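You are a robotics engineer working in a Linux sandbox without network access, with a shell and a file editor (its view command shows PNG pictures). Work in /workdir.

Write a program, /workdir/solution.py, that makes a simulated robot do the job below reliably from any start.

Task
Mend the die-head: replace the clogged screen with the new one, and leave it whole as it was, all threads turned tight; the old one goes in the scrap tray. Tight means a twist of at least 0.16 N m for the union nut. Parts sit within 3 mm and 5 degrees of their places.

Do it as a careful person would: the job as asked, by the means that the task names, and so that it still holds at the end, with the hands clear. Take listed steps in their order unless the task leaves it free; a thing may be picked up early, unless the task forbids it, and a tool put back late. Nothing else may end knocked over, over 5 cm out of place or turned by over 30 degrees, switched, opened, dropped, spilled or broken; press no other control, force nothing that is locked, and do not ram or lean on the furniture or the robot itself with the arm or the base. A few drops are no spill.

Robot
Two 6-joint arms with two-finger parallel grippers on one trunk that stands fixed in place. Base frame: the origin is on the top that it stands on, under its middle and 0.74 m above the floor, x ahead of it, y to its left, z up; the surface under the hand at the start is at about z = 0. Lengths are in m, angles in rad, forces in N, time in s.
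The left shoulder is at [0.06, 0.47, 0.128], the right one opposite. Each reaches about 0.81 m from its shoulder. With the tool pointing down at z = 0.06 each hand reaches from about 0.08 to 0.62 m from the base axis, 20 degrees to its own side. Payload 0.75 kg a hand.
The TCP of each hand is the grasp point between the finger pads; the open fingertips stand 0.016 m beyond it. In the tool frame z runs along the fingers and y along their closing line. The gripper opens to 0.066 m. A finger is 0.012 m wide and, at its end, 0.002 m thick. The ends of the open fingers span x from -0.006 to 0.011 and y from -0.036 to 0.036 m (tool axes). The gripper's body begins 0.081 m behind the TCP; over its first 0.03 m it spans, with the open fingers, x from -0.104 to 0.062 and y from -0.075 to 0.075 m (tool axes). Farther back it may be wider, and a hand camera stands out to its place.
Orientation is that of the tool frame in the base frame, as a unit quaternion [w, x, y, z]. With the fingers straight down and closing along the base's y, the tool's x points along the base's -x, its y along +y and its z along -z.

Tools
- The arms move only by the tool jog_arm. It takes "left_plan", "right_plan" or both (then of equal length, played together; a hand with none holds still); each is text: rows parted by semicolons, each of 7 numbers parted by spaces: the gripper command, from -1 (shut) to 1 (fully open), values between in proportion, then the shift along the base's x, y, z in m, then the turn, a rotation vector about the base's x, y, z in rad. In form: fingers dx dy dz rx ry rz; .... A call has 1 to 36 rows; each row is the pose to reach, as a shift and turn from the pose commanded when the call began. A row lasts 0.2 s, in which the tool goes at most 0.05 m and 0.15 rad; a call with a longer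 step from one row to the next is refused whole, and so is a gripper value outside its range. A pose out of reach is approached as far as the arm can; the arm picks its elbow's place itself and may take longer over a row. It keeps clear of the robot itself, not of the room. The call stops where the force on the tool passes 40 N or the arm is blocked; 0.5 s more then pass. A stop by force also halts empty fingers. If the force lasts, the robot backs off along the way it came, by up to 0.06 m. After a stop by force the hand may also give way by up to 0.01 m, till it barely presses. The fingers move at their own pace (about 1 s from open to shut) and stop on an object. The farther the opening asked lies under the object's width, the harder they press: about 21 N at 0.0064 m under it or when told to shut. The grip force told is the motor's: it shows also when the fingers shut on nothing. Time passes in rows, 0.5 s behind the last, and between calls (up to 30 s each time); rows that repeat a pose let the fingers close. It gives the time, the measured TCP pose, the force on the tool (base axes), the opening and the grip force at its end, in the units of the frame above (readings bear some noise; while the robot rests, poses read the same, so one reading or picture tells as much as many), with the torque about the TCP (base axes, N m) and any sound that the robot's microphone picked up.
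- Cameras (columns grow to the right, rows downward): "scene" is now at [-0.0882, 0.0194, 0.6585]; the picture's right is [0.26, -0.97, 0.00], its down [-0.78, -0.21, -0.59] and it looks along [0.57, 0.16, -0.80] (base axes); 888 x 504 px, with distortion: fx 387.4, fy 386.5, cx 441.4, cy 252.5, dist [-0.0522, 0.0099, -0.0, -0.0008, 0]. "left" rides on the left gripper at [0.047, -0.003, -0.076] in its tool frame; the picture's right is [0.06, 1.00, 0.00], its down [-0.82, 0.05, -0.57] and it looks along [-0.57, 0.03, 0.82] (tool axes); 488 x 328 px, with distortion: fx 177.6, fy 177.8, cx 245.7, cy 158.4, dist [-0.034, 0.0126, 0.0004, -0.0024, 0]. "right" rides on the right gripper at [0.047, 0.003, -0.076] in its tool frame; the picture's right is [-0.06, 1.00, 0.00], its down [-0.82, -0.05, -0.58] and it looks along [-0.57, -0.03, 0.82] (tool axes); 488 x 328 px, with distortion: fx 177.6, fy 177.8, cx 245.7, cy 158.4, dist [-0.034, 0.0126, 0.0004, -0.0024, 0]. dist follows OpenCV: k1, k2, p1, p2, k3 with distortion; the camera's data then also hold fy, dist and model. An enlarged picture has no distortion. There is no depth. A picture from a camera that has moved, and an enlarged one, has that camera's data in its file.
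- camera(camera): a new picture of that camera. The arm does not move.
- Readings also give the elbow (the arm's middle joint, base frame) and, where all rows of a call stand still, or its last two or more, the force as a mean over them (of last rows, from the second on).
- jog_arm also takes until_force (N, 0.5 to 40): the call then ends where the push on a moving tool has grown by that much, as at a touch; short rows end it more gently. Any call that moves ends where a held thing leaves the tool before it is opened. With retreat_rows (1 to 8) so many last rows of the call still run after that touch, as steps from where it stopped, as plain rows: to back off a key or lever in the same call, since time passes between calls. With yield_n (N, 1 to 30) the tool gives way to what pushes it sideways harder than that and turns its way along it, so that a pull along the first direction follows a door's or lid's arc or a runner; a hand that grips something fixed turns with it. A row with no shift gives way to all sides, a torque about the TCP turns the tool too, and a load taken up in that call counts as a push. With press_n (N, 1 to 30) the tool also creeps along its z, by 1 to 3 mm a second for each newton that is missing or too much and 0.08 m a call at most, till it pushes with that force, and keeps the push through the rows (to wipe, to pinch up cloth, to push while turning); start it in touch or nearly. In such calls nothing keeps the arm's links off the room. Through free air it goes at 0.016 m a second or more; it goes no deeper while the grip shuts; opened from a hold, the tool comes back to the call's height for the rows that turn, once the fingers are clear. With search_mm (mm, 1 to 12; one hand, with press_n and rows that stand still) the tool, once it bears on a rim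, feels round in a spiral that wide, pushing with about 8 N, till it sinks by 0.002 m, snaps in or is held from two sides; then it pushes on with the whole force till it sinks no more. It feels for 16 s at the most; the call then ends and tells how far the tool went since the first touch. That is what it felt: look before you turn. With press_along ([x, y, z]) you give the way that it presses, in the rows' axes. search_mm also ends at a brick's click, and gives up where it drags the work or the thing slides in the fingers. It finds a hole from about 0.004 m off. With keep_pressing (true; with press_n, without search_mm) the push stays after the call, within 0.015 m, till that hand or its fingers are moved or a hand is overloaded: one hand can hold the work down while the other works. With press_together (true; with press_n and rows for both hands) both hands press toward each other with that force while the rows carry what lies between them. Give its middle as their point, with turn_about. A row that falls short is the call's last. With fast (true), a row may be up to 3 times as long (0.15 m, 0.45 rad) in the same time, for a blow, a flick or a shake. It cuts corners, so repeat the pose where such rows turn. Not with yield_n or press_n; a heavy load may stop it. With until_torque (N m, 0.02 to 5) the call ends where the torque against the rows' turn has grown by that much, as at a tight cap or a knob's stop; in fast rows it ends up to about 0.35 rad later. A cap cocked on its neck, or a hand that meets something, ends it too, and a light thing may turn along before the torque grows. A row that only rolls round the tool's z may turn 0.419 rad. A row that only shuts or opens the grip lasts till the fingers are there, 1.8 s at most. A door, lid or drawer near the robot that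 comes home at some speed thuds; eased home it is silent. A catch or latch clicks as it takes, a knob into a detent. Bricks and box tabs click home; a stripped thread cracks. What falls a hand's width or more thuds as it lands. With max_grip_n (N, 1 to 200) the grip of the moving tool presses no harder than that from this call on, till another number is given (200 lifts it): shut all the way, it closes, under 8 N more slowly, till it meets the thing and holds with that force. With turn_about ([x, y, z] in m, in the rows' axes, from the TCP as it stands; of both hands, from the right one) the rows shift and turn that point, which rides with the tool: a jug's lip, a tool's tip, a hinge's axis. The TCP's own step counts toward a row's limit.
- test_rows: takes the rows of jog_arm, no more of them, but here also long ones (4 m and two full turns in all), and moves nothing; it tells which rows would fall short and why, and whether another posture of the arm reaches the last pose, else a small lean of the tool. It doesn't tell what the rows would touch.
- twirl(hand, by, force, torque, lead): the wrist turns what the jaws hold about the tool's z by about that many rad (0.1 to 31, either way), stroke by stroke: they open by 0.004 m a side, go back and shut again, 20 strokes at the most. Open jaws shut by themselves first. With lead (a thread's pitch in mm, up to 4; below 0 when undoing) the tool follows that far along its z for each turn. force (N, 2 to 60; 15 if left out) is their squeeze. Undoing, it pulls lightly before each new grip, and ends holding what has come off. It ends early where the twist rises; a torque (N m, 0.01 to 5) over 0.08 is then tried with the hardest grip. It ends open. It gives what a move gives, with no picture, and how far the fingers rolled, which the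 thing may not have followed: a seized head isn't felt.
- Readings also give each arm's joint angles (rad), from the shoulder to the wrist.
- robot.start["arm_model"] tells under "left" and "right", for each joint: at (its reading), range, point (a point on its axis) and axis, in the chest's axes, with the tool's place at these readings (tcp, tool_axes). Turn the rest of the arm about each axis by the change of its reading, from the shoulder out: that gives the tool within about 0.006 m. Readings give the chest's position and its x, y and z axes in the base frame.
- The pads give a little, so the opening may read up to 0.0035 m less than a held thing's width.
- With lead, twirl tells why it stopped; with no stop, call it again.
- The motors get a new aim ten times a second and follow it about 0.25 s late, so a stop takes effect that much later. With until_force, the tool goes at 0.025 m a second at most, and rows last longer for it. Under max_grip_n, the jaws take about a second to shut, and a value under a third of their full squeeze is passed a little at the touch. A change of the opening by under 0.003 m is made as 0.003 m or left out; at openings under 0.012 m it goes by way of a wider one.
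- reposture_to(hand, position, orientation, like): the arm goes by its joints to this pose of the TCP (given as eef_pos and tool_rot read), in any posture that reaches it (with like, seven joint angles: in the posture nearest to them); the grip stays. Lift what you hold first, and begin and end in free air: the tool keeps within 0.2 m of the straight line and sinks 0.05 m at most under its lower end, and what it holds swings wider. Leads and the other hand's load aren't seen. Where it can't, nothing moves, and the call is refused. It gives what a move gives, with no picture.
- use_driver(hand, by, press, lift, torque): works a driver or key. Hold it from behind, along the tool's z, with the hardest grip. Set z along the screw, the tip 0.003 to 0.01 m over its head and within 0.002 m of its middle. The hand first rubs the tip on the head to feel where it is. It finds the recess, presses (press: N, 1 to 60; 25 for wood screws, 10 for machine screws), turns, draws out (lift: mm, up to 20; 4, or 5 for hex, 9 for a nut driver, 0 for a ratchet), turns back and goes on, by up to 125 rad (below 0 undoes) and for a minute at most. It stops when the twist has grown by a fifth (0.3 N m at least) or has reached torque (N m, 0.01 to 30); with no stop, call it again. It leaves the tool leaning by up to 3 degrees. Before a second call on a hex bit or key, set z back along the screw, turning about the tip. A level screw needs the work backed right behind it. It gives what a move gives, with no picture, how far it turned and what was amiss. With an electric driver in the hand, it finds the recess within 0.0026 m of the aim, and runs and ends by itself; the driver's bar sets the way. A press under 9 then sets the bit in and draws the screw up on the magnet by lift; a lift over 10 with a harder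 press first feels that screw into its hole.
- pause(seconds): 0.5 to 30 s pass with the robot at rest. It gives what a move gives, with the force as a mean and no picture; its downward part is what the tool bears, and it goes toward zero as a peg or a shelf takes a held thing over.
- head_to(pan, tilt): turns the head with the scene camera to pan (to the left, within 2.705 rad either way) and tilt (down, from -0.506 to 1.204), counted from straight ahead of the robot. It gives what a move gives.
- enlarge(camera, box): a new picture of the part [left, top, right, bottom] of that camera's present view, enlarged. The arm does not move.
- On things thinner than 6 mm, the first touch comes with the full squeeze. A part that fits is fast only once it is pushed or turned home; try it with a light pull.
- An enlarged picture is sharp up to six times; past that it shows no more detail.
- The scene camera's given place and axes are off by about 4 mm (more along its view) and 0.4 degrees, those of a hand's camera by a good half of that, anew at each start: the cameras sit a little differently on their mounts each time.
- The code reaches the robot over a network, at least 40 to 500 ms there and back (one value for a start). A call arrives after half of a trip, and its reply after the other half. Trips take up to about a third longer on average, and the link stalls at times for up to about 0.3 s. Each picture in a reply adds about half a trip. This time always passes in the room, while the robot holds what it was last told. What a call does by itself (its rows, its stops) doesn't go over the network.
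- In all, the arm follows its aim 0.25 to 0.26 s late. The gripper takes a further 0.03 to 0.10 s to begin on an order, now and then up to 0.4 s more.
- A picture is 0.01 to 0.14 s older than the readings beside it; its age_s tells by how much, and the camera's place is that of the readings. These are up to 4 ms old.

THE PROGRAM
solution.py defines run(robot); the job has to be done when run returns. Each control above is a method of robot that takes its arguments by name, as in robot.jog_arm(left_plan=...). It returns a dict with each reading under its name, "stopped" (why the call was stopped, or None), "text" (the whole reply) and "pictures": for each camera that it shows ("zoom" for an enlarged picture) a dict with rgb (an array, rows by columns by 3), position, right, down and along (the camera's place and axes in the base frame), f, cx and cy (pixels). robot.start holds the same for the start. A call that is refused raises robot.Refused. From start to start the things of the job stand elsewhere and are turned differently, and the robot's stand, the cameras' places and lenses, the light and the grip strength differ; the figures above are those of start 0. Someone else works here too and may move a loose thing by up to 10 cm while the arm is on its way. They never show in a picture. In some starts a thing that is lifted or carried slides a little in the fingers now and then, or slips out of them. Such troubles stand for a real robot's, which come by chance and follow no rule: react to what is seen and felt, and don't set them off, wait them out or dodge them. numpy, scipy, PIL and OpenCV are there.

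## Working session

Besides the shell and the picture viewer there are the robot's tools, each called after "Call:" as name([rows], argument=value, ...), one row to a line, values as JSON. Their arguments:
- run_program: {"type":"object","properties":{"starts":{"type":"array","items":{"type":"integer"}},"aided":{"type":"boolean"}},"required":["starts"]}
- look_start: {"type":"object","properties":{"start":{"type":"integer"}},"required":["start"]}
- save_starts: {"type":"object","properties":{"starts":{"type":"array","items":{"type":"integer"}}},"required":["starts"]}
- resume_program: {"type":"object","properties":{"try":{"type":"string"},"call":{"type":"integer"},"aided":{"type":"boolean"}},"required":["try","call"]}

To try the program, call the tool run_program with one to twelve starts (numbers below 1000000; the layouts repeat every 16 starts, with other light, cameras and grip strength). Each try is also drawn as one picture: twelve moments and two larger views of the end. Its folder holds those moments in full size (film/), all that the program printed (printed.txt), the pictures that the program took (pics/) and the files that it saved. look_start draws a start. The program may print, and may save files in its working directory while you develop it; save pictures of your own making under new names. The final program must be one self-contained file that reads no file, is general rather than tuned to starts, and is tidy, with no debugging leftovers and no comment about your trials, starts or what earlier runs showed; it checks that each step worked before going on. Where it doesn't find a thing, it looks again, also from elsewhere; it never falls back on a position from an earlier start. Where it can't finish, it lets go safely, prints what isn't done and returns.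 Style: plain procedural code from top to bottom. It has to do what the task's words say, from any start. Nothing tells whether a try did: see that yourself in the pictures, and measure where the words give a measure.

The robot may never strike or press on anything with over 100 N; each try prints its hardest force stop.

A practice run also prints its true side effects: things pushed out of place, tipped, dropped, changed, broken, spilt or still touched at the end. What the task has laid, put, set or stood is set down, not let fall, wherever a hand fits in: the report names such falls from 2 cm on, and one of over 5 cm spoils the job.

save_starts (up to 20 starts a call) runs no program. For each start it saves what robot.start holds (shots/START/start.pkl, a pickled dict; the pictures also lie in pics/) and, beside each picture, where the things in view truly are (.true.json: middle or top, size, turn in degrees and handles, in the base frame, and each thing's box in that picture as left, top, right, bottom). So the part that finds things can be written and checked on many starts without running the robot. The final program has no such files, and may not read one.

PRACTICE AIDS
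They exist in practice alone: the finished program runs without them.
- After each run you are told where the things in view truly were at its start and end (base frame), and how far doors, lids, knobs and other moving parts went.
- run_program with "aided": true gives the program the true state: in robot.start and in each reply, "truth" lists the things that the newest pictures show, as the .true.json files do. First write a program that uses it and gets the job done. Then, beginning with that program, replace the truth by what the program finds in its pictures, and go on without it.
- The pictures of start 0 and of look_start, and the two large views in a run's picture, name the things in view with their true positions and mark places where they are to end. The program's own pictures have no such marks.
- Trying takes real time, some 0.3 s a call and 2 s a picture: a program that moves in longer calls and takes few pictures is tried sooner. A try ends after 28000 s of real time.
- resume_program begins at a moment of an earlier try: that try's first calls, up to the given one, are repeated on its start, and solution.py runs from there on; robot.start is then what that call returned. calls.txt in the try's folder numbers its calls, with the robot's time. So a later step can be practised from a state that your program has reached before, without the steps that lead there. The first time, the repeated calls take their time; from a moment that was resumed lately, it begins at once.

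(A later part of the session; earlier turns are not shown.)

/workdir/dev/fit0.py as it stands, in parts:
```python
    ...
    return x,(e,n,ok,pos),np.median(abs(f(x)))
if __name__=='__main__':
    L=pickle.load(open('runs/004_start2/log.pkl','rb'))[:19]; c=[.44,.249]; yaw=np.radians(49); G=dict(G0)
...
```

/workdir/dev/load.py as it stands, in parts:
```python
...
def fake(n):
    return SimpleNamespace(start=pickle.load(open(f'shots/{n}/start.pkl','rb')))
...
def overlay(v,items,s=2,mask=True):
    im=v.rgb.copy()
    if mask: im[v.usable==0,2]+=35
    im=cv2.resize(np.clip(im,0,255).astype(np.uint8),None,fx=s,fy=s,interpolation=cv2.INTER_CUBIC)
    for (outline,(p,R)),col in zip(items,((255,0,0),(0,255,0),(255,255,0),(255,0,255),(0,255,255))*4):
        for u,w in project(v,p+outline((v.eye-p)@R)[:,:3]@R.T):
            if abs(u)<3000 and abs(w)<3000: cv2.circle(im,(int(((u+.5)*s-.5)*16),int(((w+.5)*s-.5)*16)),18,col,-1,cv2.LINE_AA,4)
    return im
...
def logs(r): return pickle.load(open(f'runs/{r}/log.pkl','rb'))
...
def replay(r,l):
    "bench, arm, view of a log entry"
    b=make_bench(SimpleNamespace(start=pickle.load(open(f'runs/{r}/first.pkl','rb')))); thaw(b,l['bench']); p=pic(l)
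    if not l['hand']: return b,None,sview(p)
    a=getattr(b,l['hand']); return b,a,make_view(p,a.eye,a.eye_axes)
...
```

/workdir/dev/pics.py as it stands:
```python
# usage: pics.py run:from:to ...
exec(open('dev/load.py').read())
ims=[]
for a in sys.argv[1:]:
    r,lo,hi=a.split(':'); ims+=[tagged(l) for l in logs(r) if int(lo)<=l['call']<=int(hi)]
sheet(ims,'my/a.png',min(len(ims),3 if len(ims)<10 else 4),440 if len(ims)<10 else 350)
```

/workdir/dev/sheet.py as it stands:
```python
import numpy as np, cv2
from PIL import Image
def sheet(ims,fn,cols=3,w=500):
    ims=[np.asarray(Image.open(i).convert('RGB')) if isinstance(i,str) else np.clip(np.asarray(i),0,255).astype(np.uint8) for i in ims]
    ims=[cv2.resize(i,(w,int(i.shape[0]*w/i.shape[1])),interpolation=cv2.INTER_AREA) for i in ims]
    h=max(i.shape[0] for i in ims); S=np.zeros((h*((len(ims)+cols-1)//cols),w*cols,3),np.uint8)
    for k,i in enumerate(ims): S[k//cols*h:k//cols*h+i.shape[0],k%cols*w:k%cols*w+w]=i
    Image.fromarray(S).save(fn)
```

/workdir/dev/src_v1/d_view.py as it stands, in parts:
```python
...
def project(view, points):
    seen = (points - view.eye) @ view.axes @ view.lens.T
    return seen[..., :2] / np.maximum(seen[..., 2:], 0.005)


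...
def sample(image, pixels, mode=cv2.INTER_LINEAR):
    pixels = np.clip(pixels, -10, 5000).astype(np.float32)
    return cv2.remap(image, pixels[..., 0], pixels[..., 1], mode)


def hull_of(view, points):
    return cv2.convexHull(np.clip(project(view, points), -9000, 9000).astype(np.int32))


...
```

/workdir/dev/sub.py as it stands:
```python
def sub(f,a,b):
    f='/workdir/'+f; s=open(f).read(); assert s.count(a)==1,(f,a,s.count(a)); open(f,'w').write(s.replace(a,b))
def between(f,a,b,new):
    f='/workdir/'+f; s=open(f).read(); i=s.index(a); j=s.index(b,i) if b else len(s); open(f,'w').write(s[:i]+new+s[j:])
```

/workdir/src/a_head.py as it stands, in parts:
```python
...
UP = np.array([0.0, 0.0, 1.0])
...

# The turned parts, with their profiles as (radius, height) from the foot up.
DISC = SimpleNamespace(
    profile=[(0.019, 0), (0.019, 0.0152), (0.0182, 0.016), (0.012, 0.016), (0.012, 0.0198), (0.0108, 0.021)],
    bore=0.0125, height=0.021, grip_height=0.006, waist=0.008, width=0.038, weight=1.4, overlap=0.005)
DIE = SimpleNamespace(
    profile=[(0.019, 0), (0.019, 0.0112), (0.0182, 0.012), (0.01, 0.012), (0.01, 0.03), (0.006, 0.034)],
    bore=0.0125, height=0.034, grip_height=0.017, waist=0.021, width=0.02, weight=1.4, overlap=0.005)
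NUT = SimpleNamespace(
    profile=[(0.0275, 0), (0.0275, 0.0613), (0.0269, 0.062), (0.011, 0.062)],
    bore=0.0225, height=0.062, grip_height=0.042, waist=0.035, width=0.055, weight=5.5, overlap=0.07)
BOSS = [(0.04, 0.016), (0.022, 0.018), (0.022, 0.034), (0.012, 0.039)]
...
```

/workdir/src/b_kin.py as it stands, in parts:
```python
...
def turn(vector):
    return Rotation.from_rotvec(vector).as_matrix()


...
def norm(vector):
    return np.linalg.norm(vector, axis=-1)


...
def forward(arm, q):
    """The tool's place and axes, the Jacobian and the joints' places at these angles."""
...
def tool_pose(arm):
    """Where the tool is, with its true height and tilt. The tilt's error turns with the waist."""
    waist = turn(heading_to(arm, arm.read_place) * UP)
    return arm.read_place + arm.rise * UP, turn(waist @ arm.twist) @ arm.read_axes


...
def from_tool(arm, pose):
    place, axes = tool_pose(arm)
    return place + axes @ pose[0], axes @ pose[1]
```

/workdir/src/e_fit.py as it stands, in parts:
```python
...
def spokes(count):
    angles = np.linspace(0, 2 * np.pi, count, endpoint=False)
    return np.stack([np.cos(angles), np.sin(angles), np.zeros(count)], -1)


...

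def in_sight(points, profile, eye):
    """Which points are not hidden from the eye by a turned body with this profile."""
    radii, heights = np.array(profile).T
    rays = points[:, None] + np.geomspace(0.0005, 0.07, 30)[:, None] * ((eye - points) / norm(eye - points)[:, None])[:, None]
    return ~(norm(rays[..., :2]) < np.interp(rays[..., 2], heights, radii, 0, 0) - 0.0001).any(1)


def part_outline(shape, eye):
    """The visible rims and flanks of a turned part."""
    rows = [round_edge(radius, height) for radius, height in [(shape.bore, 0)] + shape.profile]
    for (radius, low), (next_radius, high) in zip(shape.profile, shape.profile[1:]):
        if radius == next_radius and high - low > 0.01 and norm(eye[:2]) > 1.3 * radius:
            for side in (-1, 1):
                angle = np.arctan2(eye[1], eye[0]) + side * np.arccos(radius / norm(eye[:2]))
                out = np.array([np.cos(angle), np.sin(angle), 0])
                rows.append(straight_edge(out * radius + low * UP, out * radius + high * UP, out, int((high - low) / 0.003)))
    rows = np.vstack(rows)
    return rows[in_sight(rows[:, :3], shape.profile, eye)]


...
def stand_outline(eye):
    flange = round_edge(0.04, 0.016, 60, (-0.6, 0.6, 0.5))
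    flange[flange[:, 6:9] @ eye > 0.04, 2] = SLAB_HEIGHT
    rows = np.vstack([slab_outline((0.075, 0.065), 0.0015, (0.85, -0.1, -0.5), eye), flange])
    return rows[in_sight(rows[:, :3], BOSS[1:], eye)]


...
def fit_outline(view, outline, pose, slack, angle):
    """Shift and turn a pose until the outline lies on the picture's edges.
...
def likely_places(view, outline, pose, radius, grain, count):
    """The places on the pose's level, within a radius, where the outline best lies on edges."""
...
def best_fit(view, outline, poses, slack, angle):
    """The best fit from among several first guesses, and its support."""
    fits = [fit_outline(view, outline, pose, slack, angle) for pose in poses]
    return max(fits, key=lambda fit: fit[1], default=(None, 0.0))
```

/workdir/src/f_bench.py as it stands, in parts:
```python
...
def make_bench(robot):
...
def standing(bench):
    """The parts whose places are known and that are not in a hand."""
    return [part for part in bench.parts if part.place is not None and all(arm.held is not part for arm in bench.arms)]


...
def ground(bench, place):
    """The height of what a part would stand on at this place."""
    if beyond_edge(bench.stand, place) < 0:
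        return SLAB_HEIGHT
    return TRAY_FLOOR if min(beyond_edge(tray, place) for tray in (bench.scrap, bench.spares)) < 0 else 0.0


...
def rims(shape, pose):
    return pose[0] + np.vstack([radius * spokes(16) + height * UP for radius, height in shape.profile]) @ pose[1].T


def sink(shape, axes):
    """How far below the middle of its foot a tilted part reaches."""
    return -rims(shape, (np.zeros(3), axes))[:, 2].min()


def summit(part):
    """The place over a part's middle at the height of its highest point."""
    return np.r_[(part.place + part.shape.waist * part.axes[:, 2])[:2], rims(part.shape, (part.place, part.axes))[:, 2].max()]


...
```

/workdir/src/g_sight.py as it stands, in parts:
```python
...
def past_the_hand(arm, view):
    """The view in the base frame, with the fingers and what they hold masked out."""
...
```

```bash
cd /workdir; n=$(grep -n MISHAP runs/024_start6/notes.txt | head -1 | cut -d: -f1); tail -n +$((n-16)) runs/024_start6/notes.txt | cut -c1-200 | head -75
```

```text
[223]   part breaker plate [449.5 226.2  49.7] [-0.2  0.4] rise -0.2 [0.2 2.5 0. ] 0.85
[223]   aim [ 0.6  0.1 -1. ]
[224]    settle [ 1.1 -1.1 -0.2]
[225]    settle [ 0.4 -0.1 -0.2]
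[226]   slab die-head [449.3 226.1   0. ] rise -0.1 [0.2 2.4 0. ] 0.97
[226]   part breaker plate [449.3 226.4  50. ] [-0.4  0.2] rise -0.1 [0.2 2.4 0. ] 0.84
[226]   aim [0.2 0.1 0.1]
[227] shut t 370.7 p [453.7 223.8  72.3] F [-6.0, 3.7, 0.5] open 0.0369 25.4
[227]     truth [('breaker plate', [0.451, 0.232, 0.061], 114.0, 0)]
[229]   held [ 5.4  0.1 22.1] [0.2 0. ] 0.85 0.0369
[229]   slab die-head [449.6 225.8   0. ] rise -0.4 [0.1 2.4 0. ] 0.99
[229]   off axis [ 0.3  0.5 56.7] [-0.2  0.3]
[229]     truth [('die head stand', [0.451, 0.231, 0.02], 114.0, 0), ('breaker plate', [0.451, 0.231, 0.067], 114.0, 0)]
[231]   held [ 5.4  0.1 22.1] [0.2 0.1] 0.85 0.0369
[231] travel left [405.3 551.1  48.1] bow 0.00 hump 7 room 16
[232] !! jog_arm stopped in row 9 (left hand): the held thing left the tool; the commanded pose is now the measured one []
[232] MISHAP stopped in row 9 (left hand): the held thing left the tool; the commanded pose is now the measured one
[232]     truth [('die head stand', [0.451, 0.231, 0.02], 114.0, 0), ('new screen', [0.464, 0.386, 0.011], -20.0, 0), ('strand die', [0.505, 0.489, 0.017], 149.0, 0), ('union nut', [0.356, 0.43, 0.031
[232] ===== take_apart 1 t 377.2
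[238] travel left [308.3 546.6 220. ] bow 0.00 hump 0 room 25
[242] scene die-head [461.9 231.9   3.3] 0.94
[242] scene scrap tray [560.  -36.2  -0.7] 1.0
[242] scene spares tray [ 515.8 -275.    -0.1] 1.0
[244] rummage breaker plate [462.5 382.8   4. ] (array([469.4, 342.4,  23.3]), array([   0.,   -0., -100.])) 0.75
[245] travel left [473.5 341.1  89. ] bow 0.00 hump 0 room 15
[247] rummage breaker plate [469.4 342.4   4. ] (array([464.5, 343.3,  18.6]), array([ 17., -26., -95.])) 0.79
[247] fallen breaker plate left worth -19 [-33.  51. -80.] [84. 54. -0.]
[248] travel left [473.  330.2  69.6] bow 0.00 hump 0 room 25
[250]    settle [-0.7  0.2 -0.2]
[251]   part breaker plate [463.9 343.6  10.8] [ 7.7 -9.7] rise -0.4 [0.1 2.4 0. ] 0.66
[251]   aim [-1.6  1.3 -9.9]
[252]    settle [-0.2  0.5 -0.5]
[253]   part breaker plate [463.4 343.5  10.5] [ 5.9 -6. ] rise -0.4 [0.1 2.4 0. ] 0.75
[253]   aim [-0.9  0.9 -2.1]
[254]    settle [-0.8  1.8 -1.1]
[255]    settle [-0.8  1.8 -1.4]
[256]    settle [-0.7  1.6 -1.3]
[257]    settle [-0.6  1.5 -1.2]
[258]    settle [-0.5  1.1 -0.9]
[259]   part breaker plate [463.2 343.5   9.1] [ 3.  -3.1] rise -0.4 [0.1 2.4 0. ] 0.82
[259]   aim [-1.1  1.5 -2.3]
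[260]    settle [ 0.2  0.3 -1.2]
[261]   part breaker plate [463.  343.4   8.7] [ 3.3 -2.5] rise -0.4 [0.1 2.4 0. ] 0.77
[261]   aim [-0.   0.3 -1.6]
[262] shut t 448.8 p [472.6 336.    9.6] F [6.5, -4.4, 9.7] open 0.0372 25.0
[262]     truth [('breaker plate', [0.469, 0.348, 0.011], 125.0, 0)]
[264]   held [8.6 0.1 7.6] [-37.2   0.2] 0.85 0.0372
[264] travel left [296.3 308.9  58.5] bow 0.00 hump 14 room 15
[266]   held [8.3 0.2 8.1] [-34.5   0.1] 0.87 0.0372
[268]   down -0.0 [295.6 305.1  25.8]
[271]     truth [('breaker plate', [0.275, 0.333, 0.011], -17.0, 180)]
[272] travel left [308.3 546.6 220. ] bow 0.00 hump 7 room 15
[275] rummage breaker plate [295.6 305.1   4. ] (array([284.2, 334. ,  20.2]), array([   1.,   -0., -100.])) 0.85
[276] travel left [288.  331.7  89. ] bow 0.00 hump 0 room 15
[278] rummage breaker plate [284.3 333.9   4. ] (array([274.3, 327.4,  17. ]), array([ 30., -13., -95.])) 0.95
[278] fallen breaker plate left worth 2 [-55.  24. -80.] [40. 92. -0.]
[279] travel left [288.7 321.   68.3] bow 0.00 hump 0 room 25
[281]    settle [ 1.9 -0.6  0.3]
[282]   part breaker plate [272.3 329.7  14. ] [13.4 -5.7] rise -0.4 [0.1 2.4 0. ] 0.55
[282]   aim [-0.7  2.  -4. ]
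[283]    settle [1.1 0.5 0.8]
[284]   part breaker plate [269.6 330.6  13.4] [13.3 -5.1] rise -0.4 [0.1 2.4 0. ] 0.4
[284]   aim [-1.5  1.6  0.1]
[285]    settle [-0.2  0.3  1. ]
[286]   part breaker plate [270.8 329.6  13.3] [ 9.1 -3. ] rise -0.4 [0.1 2.4 0. ] 0.6
[286]   aim [ 0.4 -0.4  0.8]
[287] shut t 519.8 p [280.8 326.   10.7] F [-3.4, 0.8, 1.9] open 0.0372 25.8
[287]     truth [('breaker plate', [0.275, 0.334, 0.011], -17.0, 180)]
[289]   held [9.5 0.  5. ] [-34.8   1.8] 0.95 0.0372
[289] travel left [268.2 337.6  57.6] bow 0.00 hump 0 room 17
[291]   held [ 9.5 -0.   4.3] [-32.    1.7] 0.94 0.0372
[293]   down 4.5 [262.7 338.1  20.9]
[294]   down 3.6 [263.3 339.1  17.3]
[295]   down 3.4 [263.7 337.6  13.9]
[296]   down 0.6 [267.1 336.   13.2]
```

```bash
cd /workdir; f=runs/024_start13/notes.txt; for k in 1 2 3; do n=$(grep -n MISHAP $f | sed -n ${k}p | cut -d: -f1); tail -n +$((n-17)) $f | grep -v "truth \[('die head stand.*new scr.*union" | cut -c1-200 | head -27; echo ......; done; python - <<'E'
exec(open('dev/load.py').read())
b=make_bench(fake(0)); np.set_printoptions(precision=2); print(b.left.limits, b.right.limits)
E
```

```text
[192]     truth [('breaker plate', [0.067, 0.248, 0.061], 90.0, 0)]
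[194]   held [ 5.  -0.  29.1] [0.1 0.4] 0.92 0.0379
[194]   slab die-head [ 68.4 248.1   0. ] rise 0.6 [-0.1  0.  -0. ] 0.99
[194]   off axis [-0.1 -0.4 50. ] [0.4 0.1]
[194]     truth [('die head stand', [0.067, 0.247, 0.02], 90.0, 0), ('breaker plate', [0.067, 0.247, 0.061], 89.0, 0)]
[196]   held [ 5.2 -0.  29.6] [0.2 0.4] 0.88 0.037
[196]   slab die-head [ 68.5 248.3   0. ] rise 0.6 [-0.1  0.  -0. ] 1.0
[196]   off axis [-0.1 -1.  57. ] [0.3 0.1]
[196]     truth [('die head stand', [0.067, 0.247, 0.02], 90.0, 0), ('breaker plate', [0.067, 0.246, 0.068], 89.0, 0)]
[198]   held [ 5.2  0.  29.6] [0.2 0.2] 0.88 0.037
[198] travel left [255.  536.6  55.6] bow 0.00 hump 14 room 18
[200]   held [ 5.1 -0.1 29.4] [0.4 0.5] 0.78 0.037
[202]   down 3.1 [250.3 534.5  -0.3]
[203]   down 1.7 [251.8 535.3  -2. ]
[204]   down 2.9 [252.8 535.4  -5. ]
[205]   down 2.4 [253.4 536.1  -7.4]
[206] !! jog_arm stopped in row 2 (left hand): the force on the tool passed its limit at 41 N (the readings are from after the stop); the commanded pose is now the measured one []
[206] MISHAP stopped in row 2 (left hand): the force on the tool passed its limit at 41 N (the readings are from after the stop); the commanded pose is now the measured one
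[206] ===== take_apart 1 t 311.5
[206] travel left [255.1 536.5  59.4] bow 0.00 hump 21 room 15
[209]   down 3.6 [246.9 534.    6.5]
[210]   down 3.5 [246.2 533.7   3. ]
[211]   down 4.0 [245.9 533.7  -1. ]
[212]   down 4.4 [246.4 533.7  -5.4]
[213]   down 2.3 [246.6 534.   -7.7]
[214]   down 0.3 [246.7 534.   -8. ]
[220] travel left [308.4 546.9 220. ] bow 0.00 hump 7 room 15
......
[273]   slab die-head [ 68.3 248.4   0. ] rise 0.3 [-0.1  0.  -0. ] 0.93
[273]   part new screen [ 68.8 248.5  33.6] [0.1 0.5] rise 0.3 [-0.1  0.  -0. ] 0.86
[273]     truth [('die head stand', [0.067, 0.247, 0.02], 90.0, 0), ('new screen', [0.067, 0.248, 0.045], -76.0, 0)]
[274] way breaker plate left 0.0 0.0 [ 68.3 248.4  50. ] ease 40 True
[275] travel left [250.1 534.6  71.4] bow 0.00 hump 0 room 25
[277]   part breaker plate [243.4 533.2   0. ] [-0. -0.] rise 2.4 [ 0.   1.8 -0. ] 0.69
[278]    settle [-0.6 -0.3 -0.7]
[279]   part breaker plate [244.6 533.1   0. ] [0. 0.] rise 1.6 [ 0.   1.6 -0. ] 0.72
[279]   aim [ 0.7 -0.4  0.1]
[280]    settle [ 0.1  0.  -0.2]
[281]   part breaker plate [245.2 533.2   0. ] [0. 0.] rise 1.4 [-0.   1.1 -0. ] 0.81
[281]   aim [0.6 0.1 0. ]
[282] shut t 427.9 p [248.8 533.7  21.1] F [-1.5, -0.2, 2.0] open 0.0372 22.4
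[282]     truth [('breaker plate', [0.246, 0.533, 0.011], -168.0, 0)]
[284]   held [ 4.4  0.1 20.1] [-1.4 -0.5] 0.83 0.0372
[284] travel left [ 68.5 244.5  93.2] bow 0.00 hump 14 room 18
[285] !! jog_arm stopped in row 13 (left hand): the held thing left the tool; the commanded pose is now the measured one []
[285] MISHAP stopped in row 13 (left hand): the held thing left the tool; the commanded pose is now the measured one
[285] ===== put_together 1 t 433.3
[291] travel left [308.4 546.9 220. ] bow 0.00 hump 0 room 25
[295] scene die-head [ 73.6 240.3 -10.8] 0.97
[295] scene scrap tray [190.5  49.7 -13.8] 0.95
[295] scene spares tray [ 105.9 -189.9  -13.2] 1.0
[297] rummage breaker plate [214.4 323.8   4. ] (array([242.7, 338.7,  26.5]), array([ 29.,  13., -95.])) 0.64
[298] travel left [248.5 337.3  89. ] bow 0.00 hump 0 room 15
[300] rummage breaker plate [245.  339.8   4. ] (array([254.9, 362.9,  -3.4]), array([-16.,   2.,  99.])) 0.71
[300] fallen breaker plate left worth 7 [ 16.  -2. -99.] [ 98. -12.  16.]
......
[295] scene spares tray [ 105.9 -189.9  -13.2] 1.0
[297] rummage breaker plate [214.4 323.8   4. ] (array([242.7, 338.7,  26.5]), array([ 29.,  13., -95.])) 0.64
[298] travel left [248.5 337.3  89. ] bow 0.00 hump 0 room 15
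[300] rummage breaker plate [245.  339.8   4. ] (array([254.9, 362.9,  -3.4]), array([-16.,   2.,  99.])) 0.71
[300] fallen breaker plate left worth 7 [ 16.  -2. -99.] [ 98. -12.  16.]
[301] travel left [250.5 359.1  69.9] bow 0.00 hump 0 room 25
[303]    settle [ 0.7 -0.5  0. ]
[304]   part breaker plate [252.5 362.1  -1.5] [-2.5  1.1] rise 1.4 [-0.   1.1 -0. ] 0.6
[304]   aim [-0.8 -1.3  0.9]
[305]    settle [ 0.4  0.2 -3.2]
[306]    settle [ 0.4 -0.  -3.3]
[307]    settle [ 0.5 -0.  -3.2]
[308]    settle [ 0.4 -0.  -3.2]
[309]    settle [ 0.4 -0.  -3.1]
[310]   part breaker plate [251.9 362.6   0. ] [-0.  0.] rise 1.8 [-0.3  3.3 -0. ] 0.64
[310]   aim [ 0.2  0.3 -2. ]
[311] !! jog_arm stopped in row 1 (left hand): the force on the tool passed its limit at 54 N (the readings are from after the stop); the commanded pose is now the measured one []
[311] MISHAP stopped in row 1 (left hand): the force on the tool passed its limit at 54 N (the readings are from after the stop); the commanded pose is now the measured one
[311] ===== put_together 2 t 499.6
[317] travel left [308.4 546.9 220. ] bow 0.00 hump 14 room 15
[321] scene die-head [ 73.6 240.3 -10.8] 0.97
[321] scene scrap tray [190.5  49.8 -13.7] 0.96
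[321] scene spares tray [ 106.  -189.9  -13.3] 1.0
[323] rummage breaker plate [245.8 362.7   4. ] (array([254.1, 372.3,  27.3]), array([ 11., -25., -96.])) 0.73
[324] travel left [258.8 368.4  89. ] bow 0.00 hump 0 room 15
[326] rummage breaker plate [254.9 370.3   4. ] (array([240.9, 365. ,  15. ]), array([-14.,  -6., -99.])) 0.78
[326] fallen breaker plate left worth -4 [ 55.  26. -80.] [-42.  91.  -0.]
......
[[-3.05  3.05]
 [-1.82  1.22]
 [ 0.03  3.11]
 [-3.05  3.05]
 [-1.83  2.2 ]
 [-3.05  3.05]] [[-3.05  3.05]
 [-1.82  1.22]
 [ 0.03  3.11]
 [-3.05  3.05]
 [-1.83  2.2 ]
 [-3.05  3.05]]
```

```bash
cd /workdir; python dev/pics.py 024_start6:244:251 024_start6:275:282 024_start13:297:304 024_start14:131:142 021_start0:245:252 && echo ok
```

```text
Traceback (most recent call last):
  File "/workdir/dev/pics.py", line 5, in <module>
    r,lo,hi=a.split(':'); ims+=[tagged(l) for l in logs(r) if int(lo)<=l['call']<=int(hi)]
                                                   ~~~~^^^
  File "<string>", line 32, in logs
FileNotFoundError: [Errno 2] No such file or directory: 'runs/021_start0/log.pkl'
```

```bash
cd /workdir; ls runs | tail -16; python dev/pics.py 024_start6:244:251 024_start6:275:282 024_start13:297:304 024_start14:131:142 && echo ok
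```

```text
020_start61
021_start2
022_start0
022_start1
022_start13
022_start14
022_start3
022_start4
022_start5
022_start7
023_start1
023_start10
023_start7
024_start13
024_start14
024_start6
ok
```

View /workdir/my/a.png

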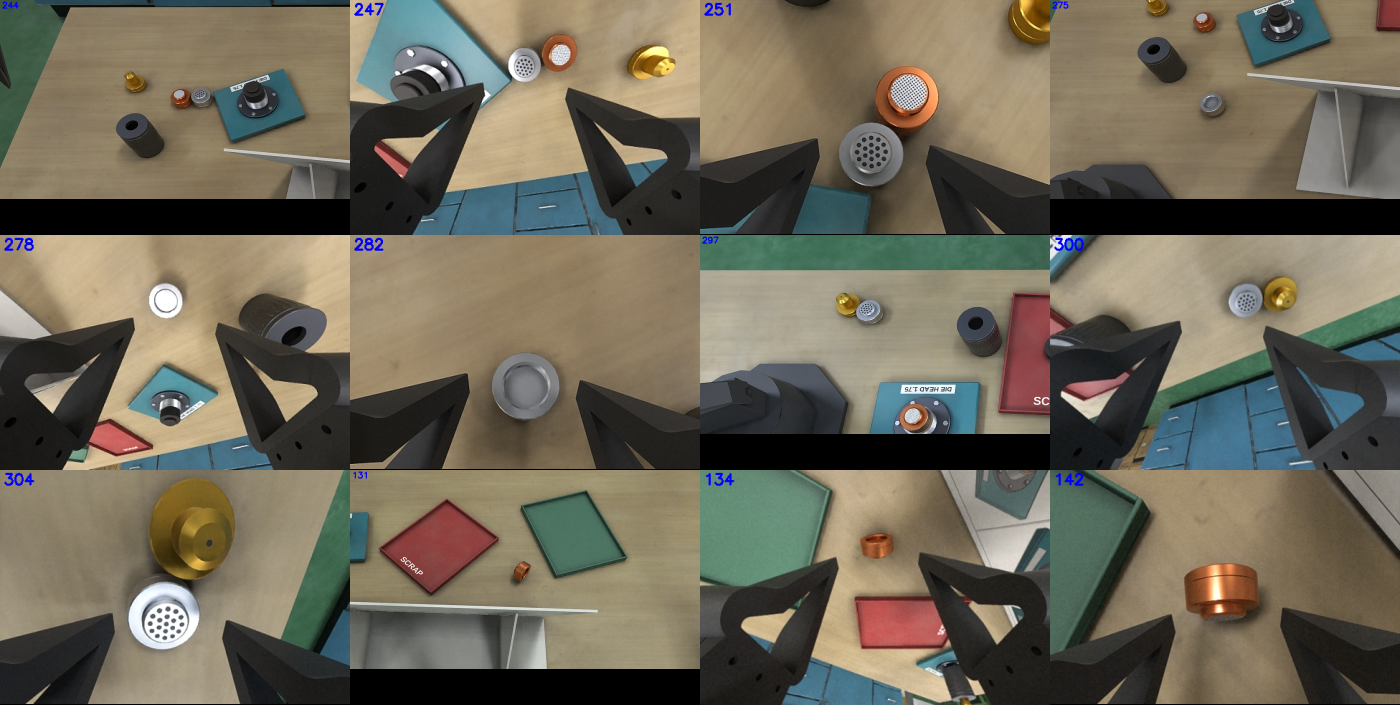

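```bash
cd /workdir; cat > dev/t7.py <<'E'
exec(open('dev/load.py').read())
np.set_printoptions(precision=2)
ims=[]
for r,c,name in (('024_start14',111,'new'),('024_start14',113,'new'),('024_start6',282,'plate'),('024_start6',289,'plate'),('024_start14',118,'new'),('024_start14',142,'new')):
    l=[l for l in logs(r) if l['call']==c][0]; b,a,v=replay(r,l); p=getattr(b,name)
    pose=from_tool(a,a.hold) if a.held else (p.place,p.axes)
    a.held=None; v=past_the_hand(a,v)
    pose,s=fit_outline(v,p.outline,pose,[.005]*3+[.1,.1,1e-4],.02)
    # radial profile on foot plane
    rad=np.arange(0.006,0.022,0.0002)
    pts=pose[0]+(spokes(48)[:,None]*rad[None,:,None])@pose[1].T
    g=norm(np.gradient(sample(v.tones,project(v,pts)),axis=1)).mean(0)
    print(r,c,s,[(round(rad[i]*1e3,1),round(float(g[i]),2)) for i in range(1,len(g)-1) if g[i]>g[i-1] and g[i]>g[i+1] and g[i]>.08])
    u=project(v,pose[0]+.008*pose[1][:,2]).astype(int); im=overlay(v,[(p.outline,pose)],3,False)
    ims.append(im[max(0,3*u[1]-220):3*u[1]+220,3*u[0]-220:3*u[0]+220])
sheet(ims,'my/a.png',3,400)
E
python dev/t7.py
```

```text
024_start14 111 0.35099886905977395 [(np.float64(7.8), 0.27), (np.float64(8.8), 0.16), (np.float64(9.6), 0.13), (np.float64(10.6), 0.36), (np.float64(12.0), 0.21), (np.float64(12.6), 0.19), (np.float64(13.8), 0.18), (np.float64(14.4), 0.19), (np.float64(15.0), 0.18), (np.float64(15.8), 0.24), (np.float64(16.8), 0.3), (np.float64(17.6), 0.32), (np.float64(19.0), 0.23), (np.float64(20.8), 0.12), (np.float64(21.2), 0.13)]
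024_start14 113 0.90625 [(np.float64(11.0), 0.26), (np.float64(12.6), 0.77), (np.float64(13.8), 0.91), (np.float64(19.0), 0.83)]
024_start6 282 0.418166750638973 [(np.float64(9.6), 0.1), (np.float64(10.8), 0.09), (np.float64(12.2), 0.2), (np.float64(13.8), 0.26), (np.float64(15.2), 0.19), (np.float64(16.6), 0.11), (np.float64(19.0), 0.44), (np.float64(21.2), 0.09)]
024_start6 289 0.9336298874197972 [(np.float64(9.2), 0.1), (np.float64(11.2), 0.3), (np.float64(12.6), 0.57), (np.float64(14.0), 0.58), (np.float64(19.0), 1.16), (np.float64(20.2), 0.12), (np.float64(21.2), 0.11)]
024_start14 118 0.927710843373494 [(np.float64(11.0), 0.35), (np.float64(12.6), 1.1), (np.float64(13.8), 1.07), (np.float64(19.0), 1.06), (np.float64(20.8), 0.12)]
024_start14 142 0.5572394747061608 [(np.float64(7.6), 0.29), (np.float64(9.6), 0.18), (np.float64(11.6), 0.13), (np.float64(13.8), 0.11), (np.float64(16.2), 0.17), (np.float64(17.8), 0.2), (np.float64(20.6), 0.11), (np.float64(21.4), 0.1)]
```

View /workdir/my/a.png

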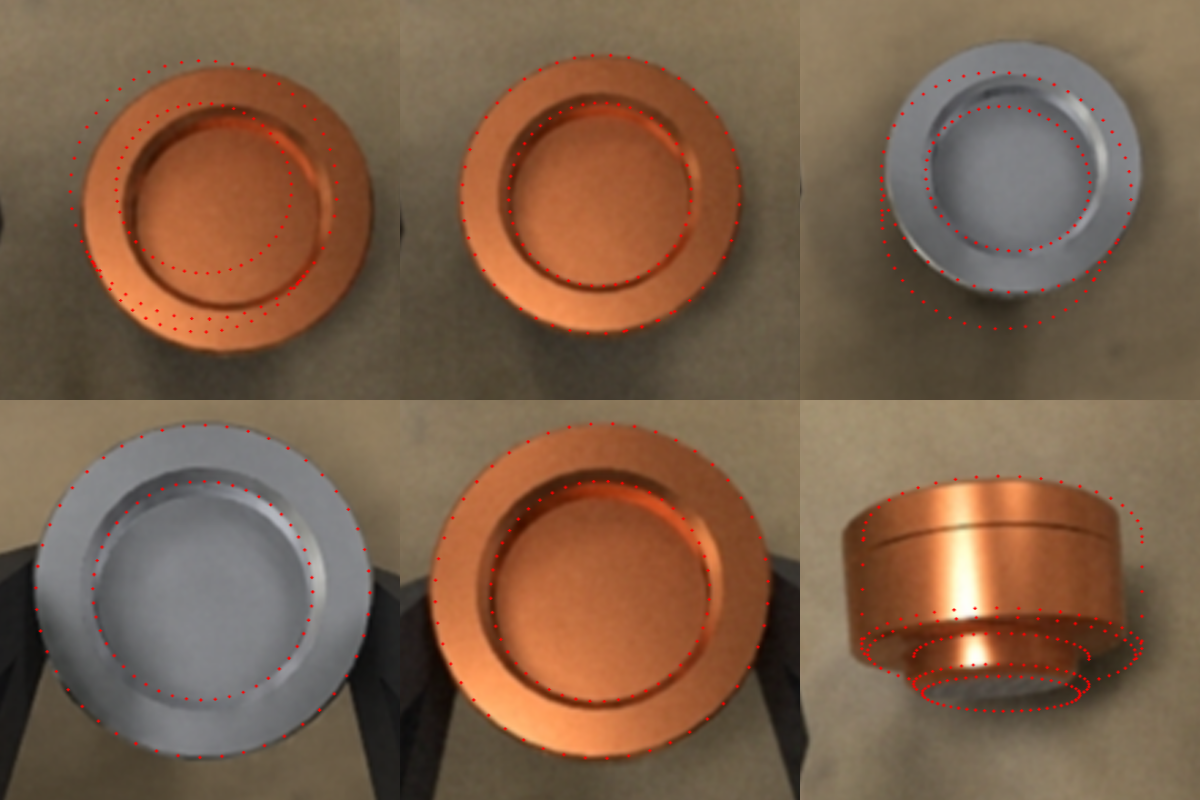

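```bash
cd /workdir; python - <<'E'
exec(open('dev/sub.py').read())
sub('src/a_head.py',"# The turned parts, with their profiles as (radius, height) from the foot up.\n","# The turned parts, with their outer and inner profiles as (radius, height) from the foot up.\nRECESS = [(0.0139, 0), (0.0127, 0.0012), (0.0127, 0.0055)]\n")
sub('src/a_head.py',"bore=0.0125, height=0.021","hollow=RECESS, height=0.021")
sub('src/a_head.py',"bore=0.0125, height=0.034","hollow=RECESS, height=0.034")
sub('src/a_head.py',"bore=0.0225, height=0.062","hollow=[(0.0225, 0), (0.0225, 0.05)], height=0.062")
between('src/e_fit.py','def in_sight','def part_outline','''def in_sight(points, eye, profile, hollow=((0, 0),)):
    """Which points are not hidden from the eye by a turned body with these profiles."""
    rays = points[:, None] + np.geomspace(0.0005, 0.07, 30)[:, None] * ((eye - points) / norm(eye - points)[:, None])[:, None]
    outer, inner = (np.interp(rays[..., 2], *np.array(each).T[::-1], 0, 0) for each in (profile, hollow))
    return ~((inner + 0.0001 < norm(rays[..., :2])) & (norm(rays[..., :2]) < outer - 0.0001)).any(1)


''')
sub('src/e_fit.py',"[(shape.bore, 0)] + shape.profile","shape.hollow + shape.profile")
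sub('src/e_fit.py',"in_sight(rows[:, :3], shape.profile, eye)","in_sight(rows[:, :3], eye, shape.profile, shape.hollow)")
sub('src/e_fit.py',"in_sight(rows[:, :3], BOSS[1:], eye)","in_sight(rows[:, :3], eye, BOSS[1:])")
E
cat > dev/t8.py <<'E'
# scores of resting hypotheses on logged hand pictures
exec(open('dev/load.py').read())
def cases(runs,every=1):
    k=0
    for r in runs:
        seen=set()
        for l in logs(r):
            if not l['hand'] or not l['bench']: continue
            b,a,v=replay(r,l)
            if a.held: continue
            v=past_the_hand(a,v)
            for p in b.parts:
                t=l['truth'].get(p.name)
                if not t or 'centre' not in t or norm((t['centre']-b.stand.place)[:2])<.03: continue
                c=np.array(t['centre']); u=project(v,c); d=(c-tool_pose(a)[0])@tool_pose(a)[1]
                if norm(d[:2])>.03 or not .025<d[2]<.1: continue
                key=(p.name,tuple(np.round(c*50)),v.rgb.shape,l['pic'].get('dist') is None,round(d[2]*30))
                if key in seen: continue
                seen.add(key); yield r,l,b,a,v,p,t,c
if __name__=='__main__':
  for r,l,b,a,v,p,t,c in cases(sys.argv[1:]):
    about=np.r_[c[:2],ground(b,c)]; out=[]
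    for tilt,count in ((0,1),(np.pi/2,16),(np.pi,1)):
        g=[]
        for axes in turn(tilt*spokes(count)):
            foot=about-p.shape.waist*axes[:,2]*[1,1,0]+sink(p.shape,axes)*UP
            g+=[(q,axes) for q in likely_places(v,p.outline,(foot,axes),.014,.0015,1 if count>1 else 4)]
        pose,s=best_fit(v,p.outline,g,[.002]*3+[.02,.02,1e-4],.02)
        rows=p.outline((v.eye-pose[0])@pose[1]); n=sample(v.usable,project(v,pose[0]+rows[:,:3]@pose[1].T)[None],cv2.INTER_NEAREST).sum()
        out.append('%.2f n%3d S%4.0f z%+5.1f t%3.0f'%(s,n,n*(s-.3),(pose[0][2]-sink(p.shape,pose[1])-about[2])*1e3,np.degrees(np.arccos(pose[1][2,2]))))
    ray=v.eye-c
    print(r[4:],l['call'],p.name[:6],'%3d'%t.get('tilt'),'W' if l['pic'].get('dist') is not None else 'C','obl%2.0f'%np.degrees(np.arccos(ray[2]/norm(ray))),' | '.join(out))
E
timeout 550 python dev/t8.py 024_start14 024_start6 024_start13
```

```text
start14 13 new sc   0 W obl32 0.70 n248 S 100 z -1.6 t  2 | 0.54 n197 S  47 z -0.4 t 91 | 0.42 n202 S  24 z -1.5 t180
start14 15 new sc   0 C obl38 0.78 n248 S 118 z +4.0 t  0 | 0.51 n208 S  43 z -2.2 t 91 | 0.48 n201 S  37 z -1.2 t179
start14 42 new sc   0 W obl23 0.75 n246 S 111 z +0.4 t  1 | 0.56 n127 S  34 z +0.5 t 90 | 0.66 n202 S  72 z -5.2 t179
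start14 47 new sc   0 C obl62 0.81 n202 S 103 z +0.0 t  0 | 0.42 n196 S  24 z -0.5 t 90 | 0.45 n187 S  28 z -0.8 t179
start14 107 new sc 180 W obl19 0.75 n240 S 108 z +4.0 t  4 | 0.55 n221 S  56 z +2.1 t 90 | 0.80 n202 S 101 z -1.4 t179
start14 111 new sc 180 C obl12 0.38 n220 S  18 z -0.7 t  0 | 0.44 n203 S  29 z +2.7 t 90 | 0.89 n190 S 112 z +2.0 t179
start6 13 new sc   0 W obl23 0.67 n244 S  91 z -2.1 t  1 | 0.56 n219 S  58 z -1.5 t 90 | 0.53 n201 S  47 z -7.0 t179
start6 15 new sc   0 C obl33 0.76 n246 S 114 z +4.3 t  1 | 0.46 n196 S  31 z +0.0 t 91 | 0.54 n202 S  49 z -3.5 t178
start6 31 new sc   0 C obl33 0.74 n245 S 107 z -2.4 t  1 | 0.45 n208 S  31 z -1.5 t 92 | 0.39 n202 S  17 z +1.5 t180
start6 36 new sc   0 W obl25 0.84 n246 S 132 z +0.3 t  3 | 0.54 n203 S  50 z -3.3 t 91 | 0.62 n202 S  65 z -4.6 t179
start6 61 new sc   0 C obl33 0.70 n246 S  99 z -1.6 t  0 | 0.42 n215 S  25 z +1.0 t 90 | 0.31 n201 S   3 z -1.8 t179
start6 187 union    0 C obl18 0.81 n199 S 101 z -1.0 t  0 | 0.31 n171 S   2 z -1.5 t 90 | 0.48 n178 S  31 z -1.8 t180
start6 217 strand   0 C obl20 0.87 n248 S 140 z -0.5 t  0 | 0.45 n179 S  27 z -4.4 t 91 | 0.34 n198 S   8 z -2.3 t180
start6 247 breake   0 W obl14 0.67 n242 S  88 z -0.4 t  1 | 0.56 n130 S  34 z +0.9 t 90 | 0.57 n202 S  54 z -4.9 t180
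start6 251 breake   0 C obl12 0.80 n221 S 110 z -5.4 t  1 | 0.49 n176 S  34 z -1.2 t 90 | 0.37 n199 S  15 z +0.9 t179
start6 278 breake 180 W obl13 0.80 n238 S 119 z +2.5 t  3 | 0.49 n130 S  25 z +0.5 t 90 | 0.81 n202 S 102 z -3.8 t179
start6 282 breake 180 C obl12 0.58 n219 S  61 z -0.8 t  2 | 0.35 n190 S  10 z -0.4 t 90 | 0.81 n200 S 102 z -8.5 t179
start6 306 breake  90 W obl56 0.39 n215 S  19 z +1.3 t  1 | 0.38 n246 S  21 z +0.0 t 89 | 0.36 n198 S  11 z -0.8 t179
start6 314 breake  90 C obl69 0.32 n202 S   5 z +0.8 t  0 | 0.34 n211 S   9 z -0.0 t 91 | 0.32 n199 S   5 z -1.6 t180
start13 14 new sc   0 W obl33 0.80 n246 S 123 z -1.1 t  1 | 0.47 n124 S  21 z -0.7 t 90 | 0.56 n200 S  53 z -5.8 t179
start13 18 new sc   0 C obl42 0.84 n233 S 126 z +1.8 t  1 | 0.45 n229 S  35 z -2.7 t 90 | 0.50 n201 S  41 z -4.2 t180
start13 35 new sc   0 C obl42 0.81 n239 S 122 z -2.3 t  0 | 0.40 n123 S  12 z -3.0 t 91 | 0.47 n201 S  33 z +0.2 t178
start13 158 union    0 C obl19 0.83 n199 S 106 z -0.2 t  0 | 0.47 n184 S  31 z -5.0 t 91 | 0.51 n178 S  38 z -0.9 t180
start13 183 strand   0 C obl21 0.86 n241 S 134 z -0.3 t  0 | 0.45 n221 S  33 z -4.4 t 90 | 0.39 n197 S  19 z -3.6 t179
start13 229 breake   0 W obl19 0.74 n244 S 108 z -1.0 t  1 | 0.60 n216 S  65 z -1.2 t 90 | 0.67 n202 S  76 z -7.5 t179
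start13 250 clogge   0 C obl21 0.78 n242 S 115 z +1.7 t  0 | 0.41 n219 S  24 z -4.6 t 91 | 0.37 n202 S  14 z +0.2 t180
start13 254 new sc   0 W obl18 0.73 n242 S 103 z -1.9 t  0 | 0.52 n222 S  49 z -1.0 t 90 | 0.55 n202 S  50 z -9.0 t179
start13 279 breake   0 C obl23 0.74 n244 S 107 z +0.6 t  1 | 0.39 n214 S  19 z -1.4 t 91 | 0.37 n202 S  14 z +0.0 t178
start13 300 breake   0 W obl16 0.68 n243 S  92 z -0.1 t  1 | 0.63 n220 S  74 z -0.9 t 90 | 0.63 n203 S  68 z -6.6 t179
start13 304 breake   0 C obl25 0.80 n244 S 122 z -0.0 t  1 | 0.43 n196 S  26 z -1.5 t 89 | 0.38 n201 S  15 z -1.5 t179
start13 326 breake   0 W obl16 0.68 n241 S  91 z +0.1 t  1 | 0.54 n216 S  52 z -1.3 t 91 | 0.49 n202 S  38 z -0.5 t179
start13 326 strand   0 W obl20 0.84 n243 S 130 z -0.2 t  3 | 0.52 n203 S  44 z -2.7 t 91 | 0.44 n196 S  28 z -1.0 t180
start13 334 breake   0 C obl57 0.72 n206 S  86 z -1.4 t  4 | 0.34 n210 S   9 z -1.1 t 89 | 0.37 n193 S  14 z -0.6 t178
start13 445 breake 180 C obl11 0.37 n219 S  15 z +1.8 t  2 | 0.41 n204 S  22 z -1.6 t 91 | 0.84 n190 S 102 z -0.4 t178
start13 540 breake  91 C obl59 0.36 n214 S  12 z +0.5 t  1 | 0.80 n200 S  99 z -2.6 t 94 | 0.35 n198 S  11 z +0.3 t178
start13 547 breake  91 W obl66 0.47 n206 S  35 z -1.0 t  2 | 0.78 n200 S  97 z -1.5 t 92 | 0.45 n196 S  29 z +0.3 t178
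start13 612 breake  90 C obl58 0.40 n218 S  22 z +0.4 t  1 | 0.78 n200 S  96 z -2.1 t 92 | 0.38 n198 S  15 z +0.3 t179
start13 613 breake  90 W obl58 0.56 n218 S  57 z +0.3 t  1 | 0.76 n198 S  91 z -1.4 t 91 | 0.59 n198 S  58 z +1.1 t179
start13 615 breake  90 C obl58 0.36 n214 S  13 z -0.5 t  1 | 0.79 n202 S  99 z -1.6 t 92 | 0.37 n198 S  14 z -1.0 t179
start13 616 breake  90 W obl58 0.49 n215 S  41 z -0.9 t  1 | 0.83 n202 S 107 z -1.5 t 92 | 0.50 n197 S  40 z -1.6 t179
```

```bash
cd /workdir; cat > dev/t9.py <<'E'
exec(open('dev/load.py').read())
np.set_printoptions(precision=2)
rows=[]
for r in sys.argv[1:]:
    b=make_bench(SimpleNamespace(start=pickle.load(open(f'runs/{r}/first.pkl','rb'))))
    M=pickle.load(open(f'runs/{r}/moves.pkl','rb'))
    for (c,h,q,load,reach,stick,before,want,way,sag,fr,lead,free) in M:
        a=getattr(b,h); p,R=forward(a,want)[:2]; p2,R2=forward(a,q)[:2]
        if free: rows.append((norm(p-.2*R[:,2]-a.shoulder),norm(p2-.2*R2[:,2]-a.shoulder),norm(p-p2)))
    for h in ('left','right'):
        S=np.array([m[5] for m in M if m[1]==h and m[0]<230]); print(r,h,np.median(S,0).ravel())
rows=np.array(rows)
for lo in list(np.arange(.2,.54,.06))+list(np.arange(.56,.62,.01)):
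    k=(rows[:,0]>=lo)&(rows[:,0]<lo+(.06 if lo<.55 else .01))
    if k.any(): print('%.2f n%d miss med %.1f p90 %.1f'%(lo,k.sum(),np.median(rows[k,2])*1e3,np.percentile(rows[k,2],90)*1e3), rows[k,1].max().round(3))
E
python dev/t9.py 024_start14 024_start6 024_start13
cat > dev/t10.py <<'E'
# colours of parts
exec(open('dev/t8.py').read().split("if __name__")[0])
np.set_printoptions(precision=2)
D={}
for r in sys.argv[1:]:
  for l in logs(r):
    if not l['hand'] or not l['bench'] or l['call']%3: continue
    b,a,v=replay(r,l)
    if a.held: continue
    v=past_the_hand(a,v)
    for p in standing(b):
        d=(summit(p)-tool_pose(a)[0])@tool_pose(a)[1]
        if norm(d[:2])>.03 or not -.01<d[2]<.08: continue
        if p.mounted and any(o.mounted for o in b.parts[b.parts.index(p)+1:]): continue
        pose,s=best_fit(v,p.outline,[(q,p.axes) for q in likely_places(v,p.outline,(p.place,p.axes),.01,.0015,2)],[.004]*3+[.03,.03,1e-4],.02)
        if s<.55: continue
        m=np.zeros_like(v.usable); cv2.fillConvexPoly(m,hull_of(v,rims(p.shape,pose)),1); px=np.log(v.rgb[(m&v.usable)>0]+8)
        D.setdefault(p.name,[]).append([np.percentile(px[:,0]-px[:,1],50),np.percentile(px[:,0]-px[:,2],50),np.median(px[:,1]),np.median(px[:,1])-np.log(np.percentile(v.rgb[v.usable>0].max(1),75)+8),s])
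for n,x in D.items(): print(n,len(x),'\n',np.percentile(x,[0,5,50,95,100],axis=0).T)
E
timeout 500 python dev/t10.py 021_start2 022_start0 022_start3 022_start4 022_start5 024_start14 024_start6 024_start13
```

```text
024_start14 left [1.   1.   1.35 1.   1.   1.   0.99 1.09 1.   0.65 1.35 1.  ]
024_start14 right [1.05 0.86 1.18 1.93 2.15 1.89 1.12 1.19 0.61 1.55 1.94 1.29]
024_start6 left [1.43 1.02 1.36 0.61 1.68 1.73 1.46 1.16 0.89 1.8  1.51 0.65]
024_start6 right [1.   0.96 1.15 1.52 2.05 1.   1.12 1.12 1.27 1.   1.   2.19]
024_start13 left [0.95 1.3  1.18 0.9  2.15 0.67 0.83 1.41 1.35 1.24 0.94 1.69]
024_start13 right [1. 1. 1. 1. 1. 1. 1. 1. 1. 1. 1. 1.]
0.20 n60 miss med 1.9 p90 3.0 0.26
0.26 n113 miss med 5.2 p90 143.0 0.321
0.32 n13 miss med 3.2 p90 15.5 0.379
0.38 n69 miss med 1.9 p90 4.0 0.439
0.44 n79 miss med 1.5 p90 3.3 0.495
0.50 n34 miss med 1.7 p90 4.1 0.559
0.56 n12 miss med 2.6 p90 5.8 0.57
0.57 n2 miss med 1.3 p90 1.5 0.579
0.60 n279 miss med 3.0 p90 6.3 0.605
new screen 56 
 [[ 0.19  0.28  0.53  0.58  1.11]
 [ 0.47  0.73  1.05  1.14  1.81]
 [ 3.44  3.97  4.36  4.73  5.27]
 [-1.33 -0.94 -0.63 -0.23 -0.05]
 [ 0.58  0.68  0.78  0.86  0.9 ]]
union nut 112 
 [[-0.07 -0.07 -0.02  0.01  0.03]
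 [-0.2  -0.19 -0.08  0.01  0.03]
 [ 3.81  3.91  4.16  4.49  4.69]
 [-1.24 -1.07 -0.87 -0.65 -0.58]
 [ 0.66  0.72  0.77  0.85  0.94]]
strand die 19 
 [[ 0.13  0.18  0.25  0.29  0.31]
 [ 0.85  1.05  1.19  1.34  1.35]
 [ 4.32  4.32  4.61  5.08  5.2 ]
 [-0.73 -0.7  -0.51 -0.25 -0.07]
 [ 0.8   0.8   0.85  0.9   0.91]]
breaker plate 21 
 [[-0.05 -0.05 -0.01  0.03  0.03]
 [-0.12 -0.12 -0.02  0.07  0.07]
 [ 4.34  4.36  4.88  5.2   5.28]
 [-0.6  -0.53 -0.25 -0.01  0.18]
 [ 0.56  0.66  0.8   0.87  0.89]]
clogged screen 11 
 [[-0.01  0.    0.06  0.09  0.09]
 [-0.05  0.01  0.1   0.18  0.18]
 [ 3.34  3.47  3.83  4.29  4.44]
 [-1.43 -1.38 -1.19 -0.95 -0.93]
 [ 0.61  0.68  0.82  0.89  0.9 ]]
```

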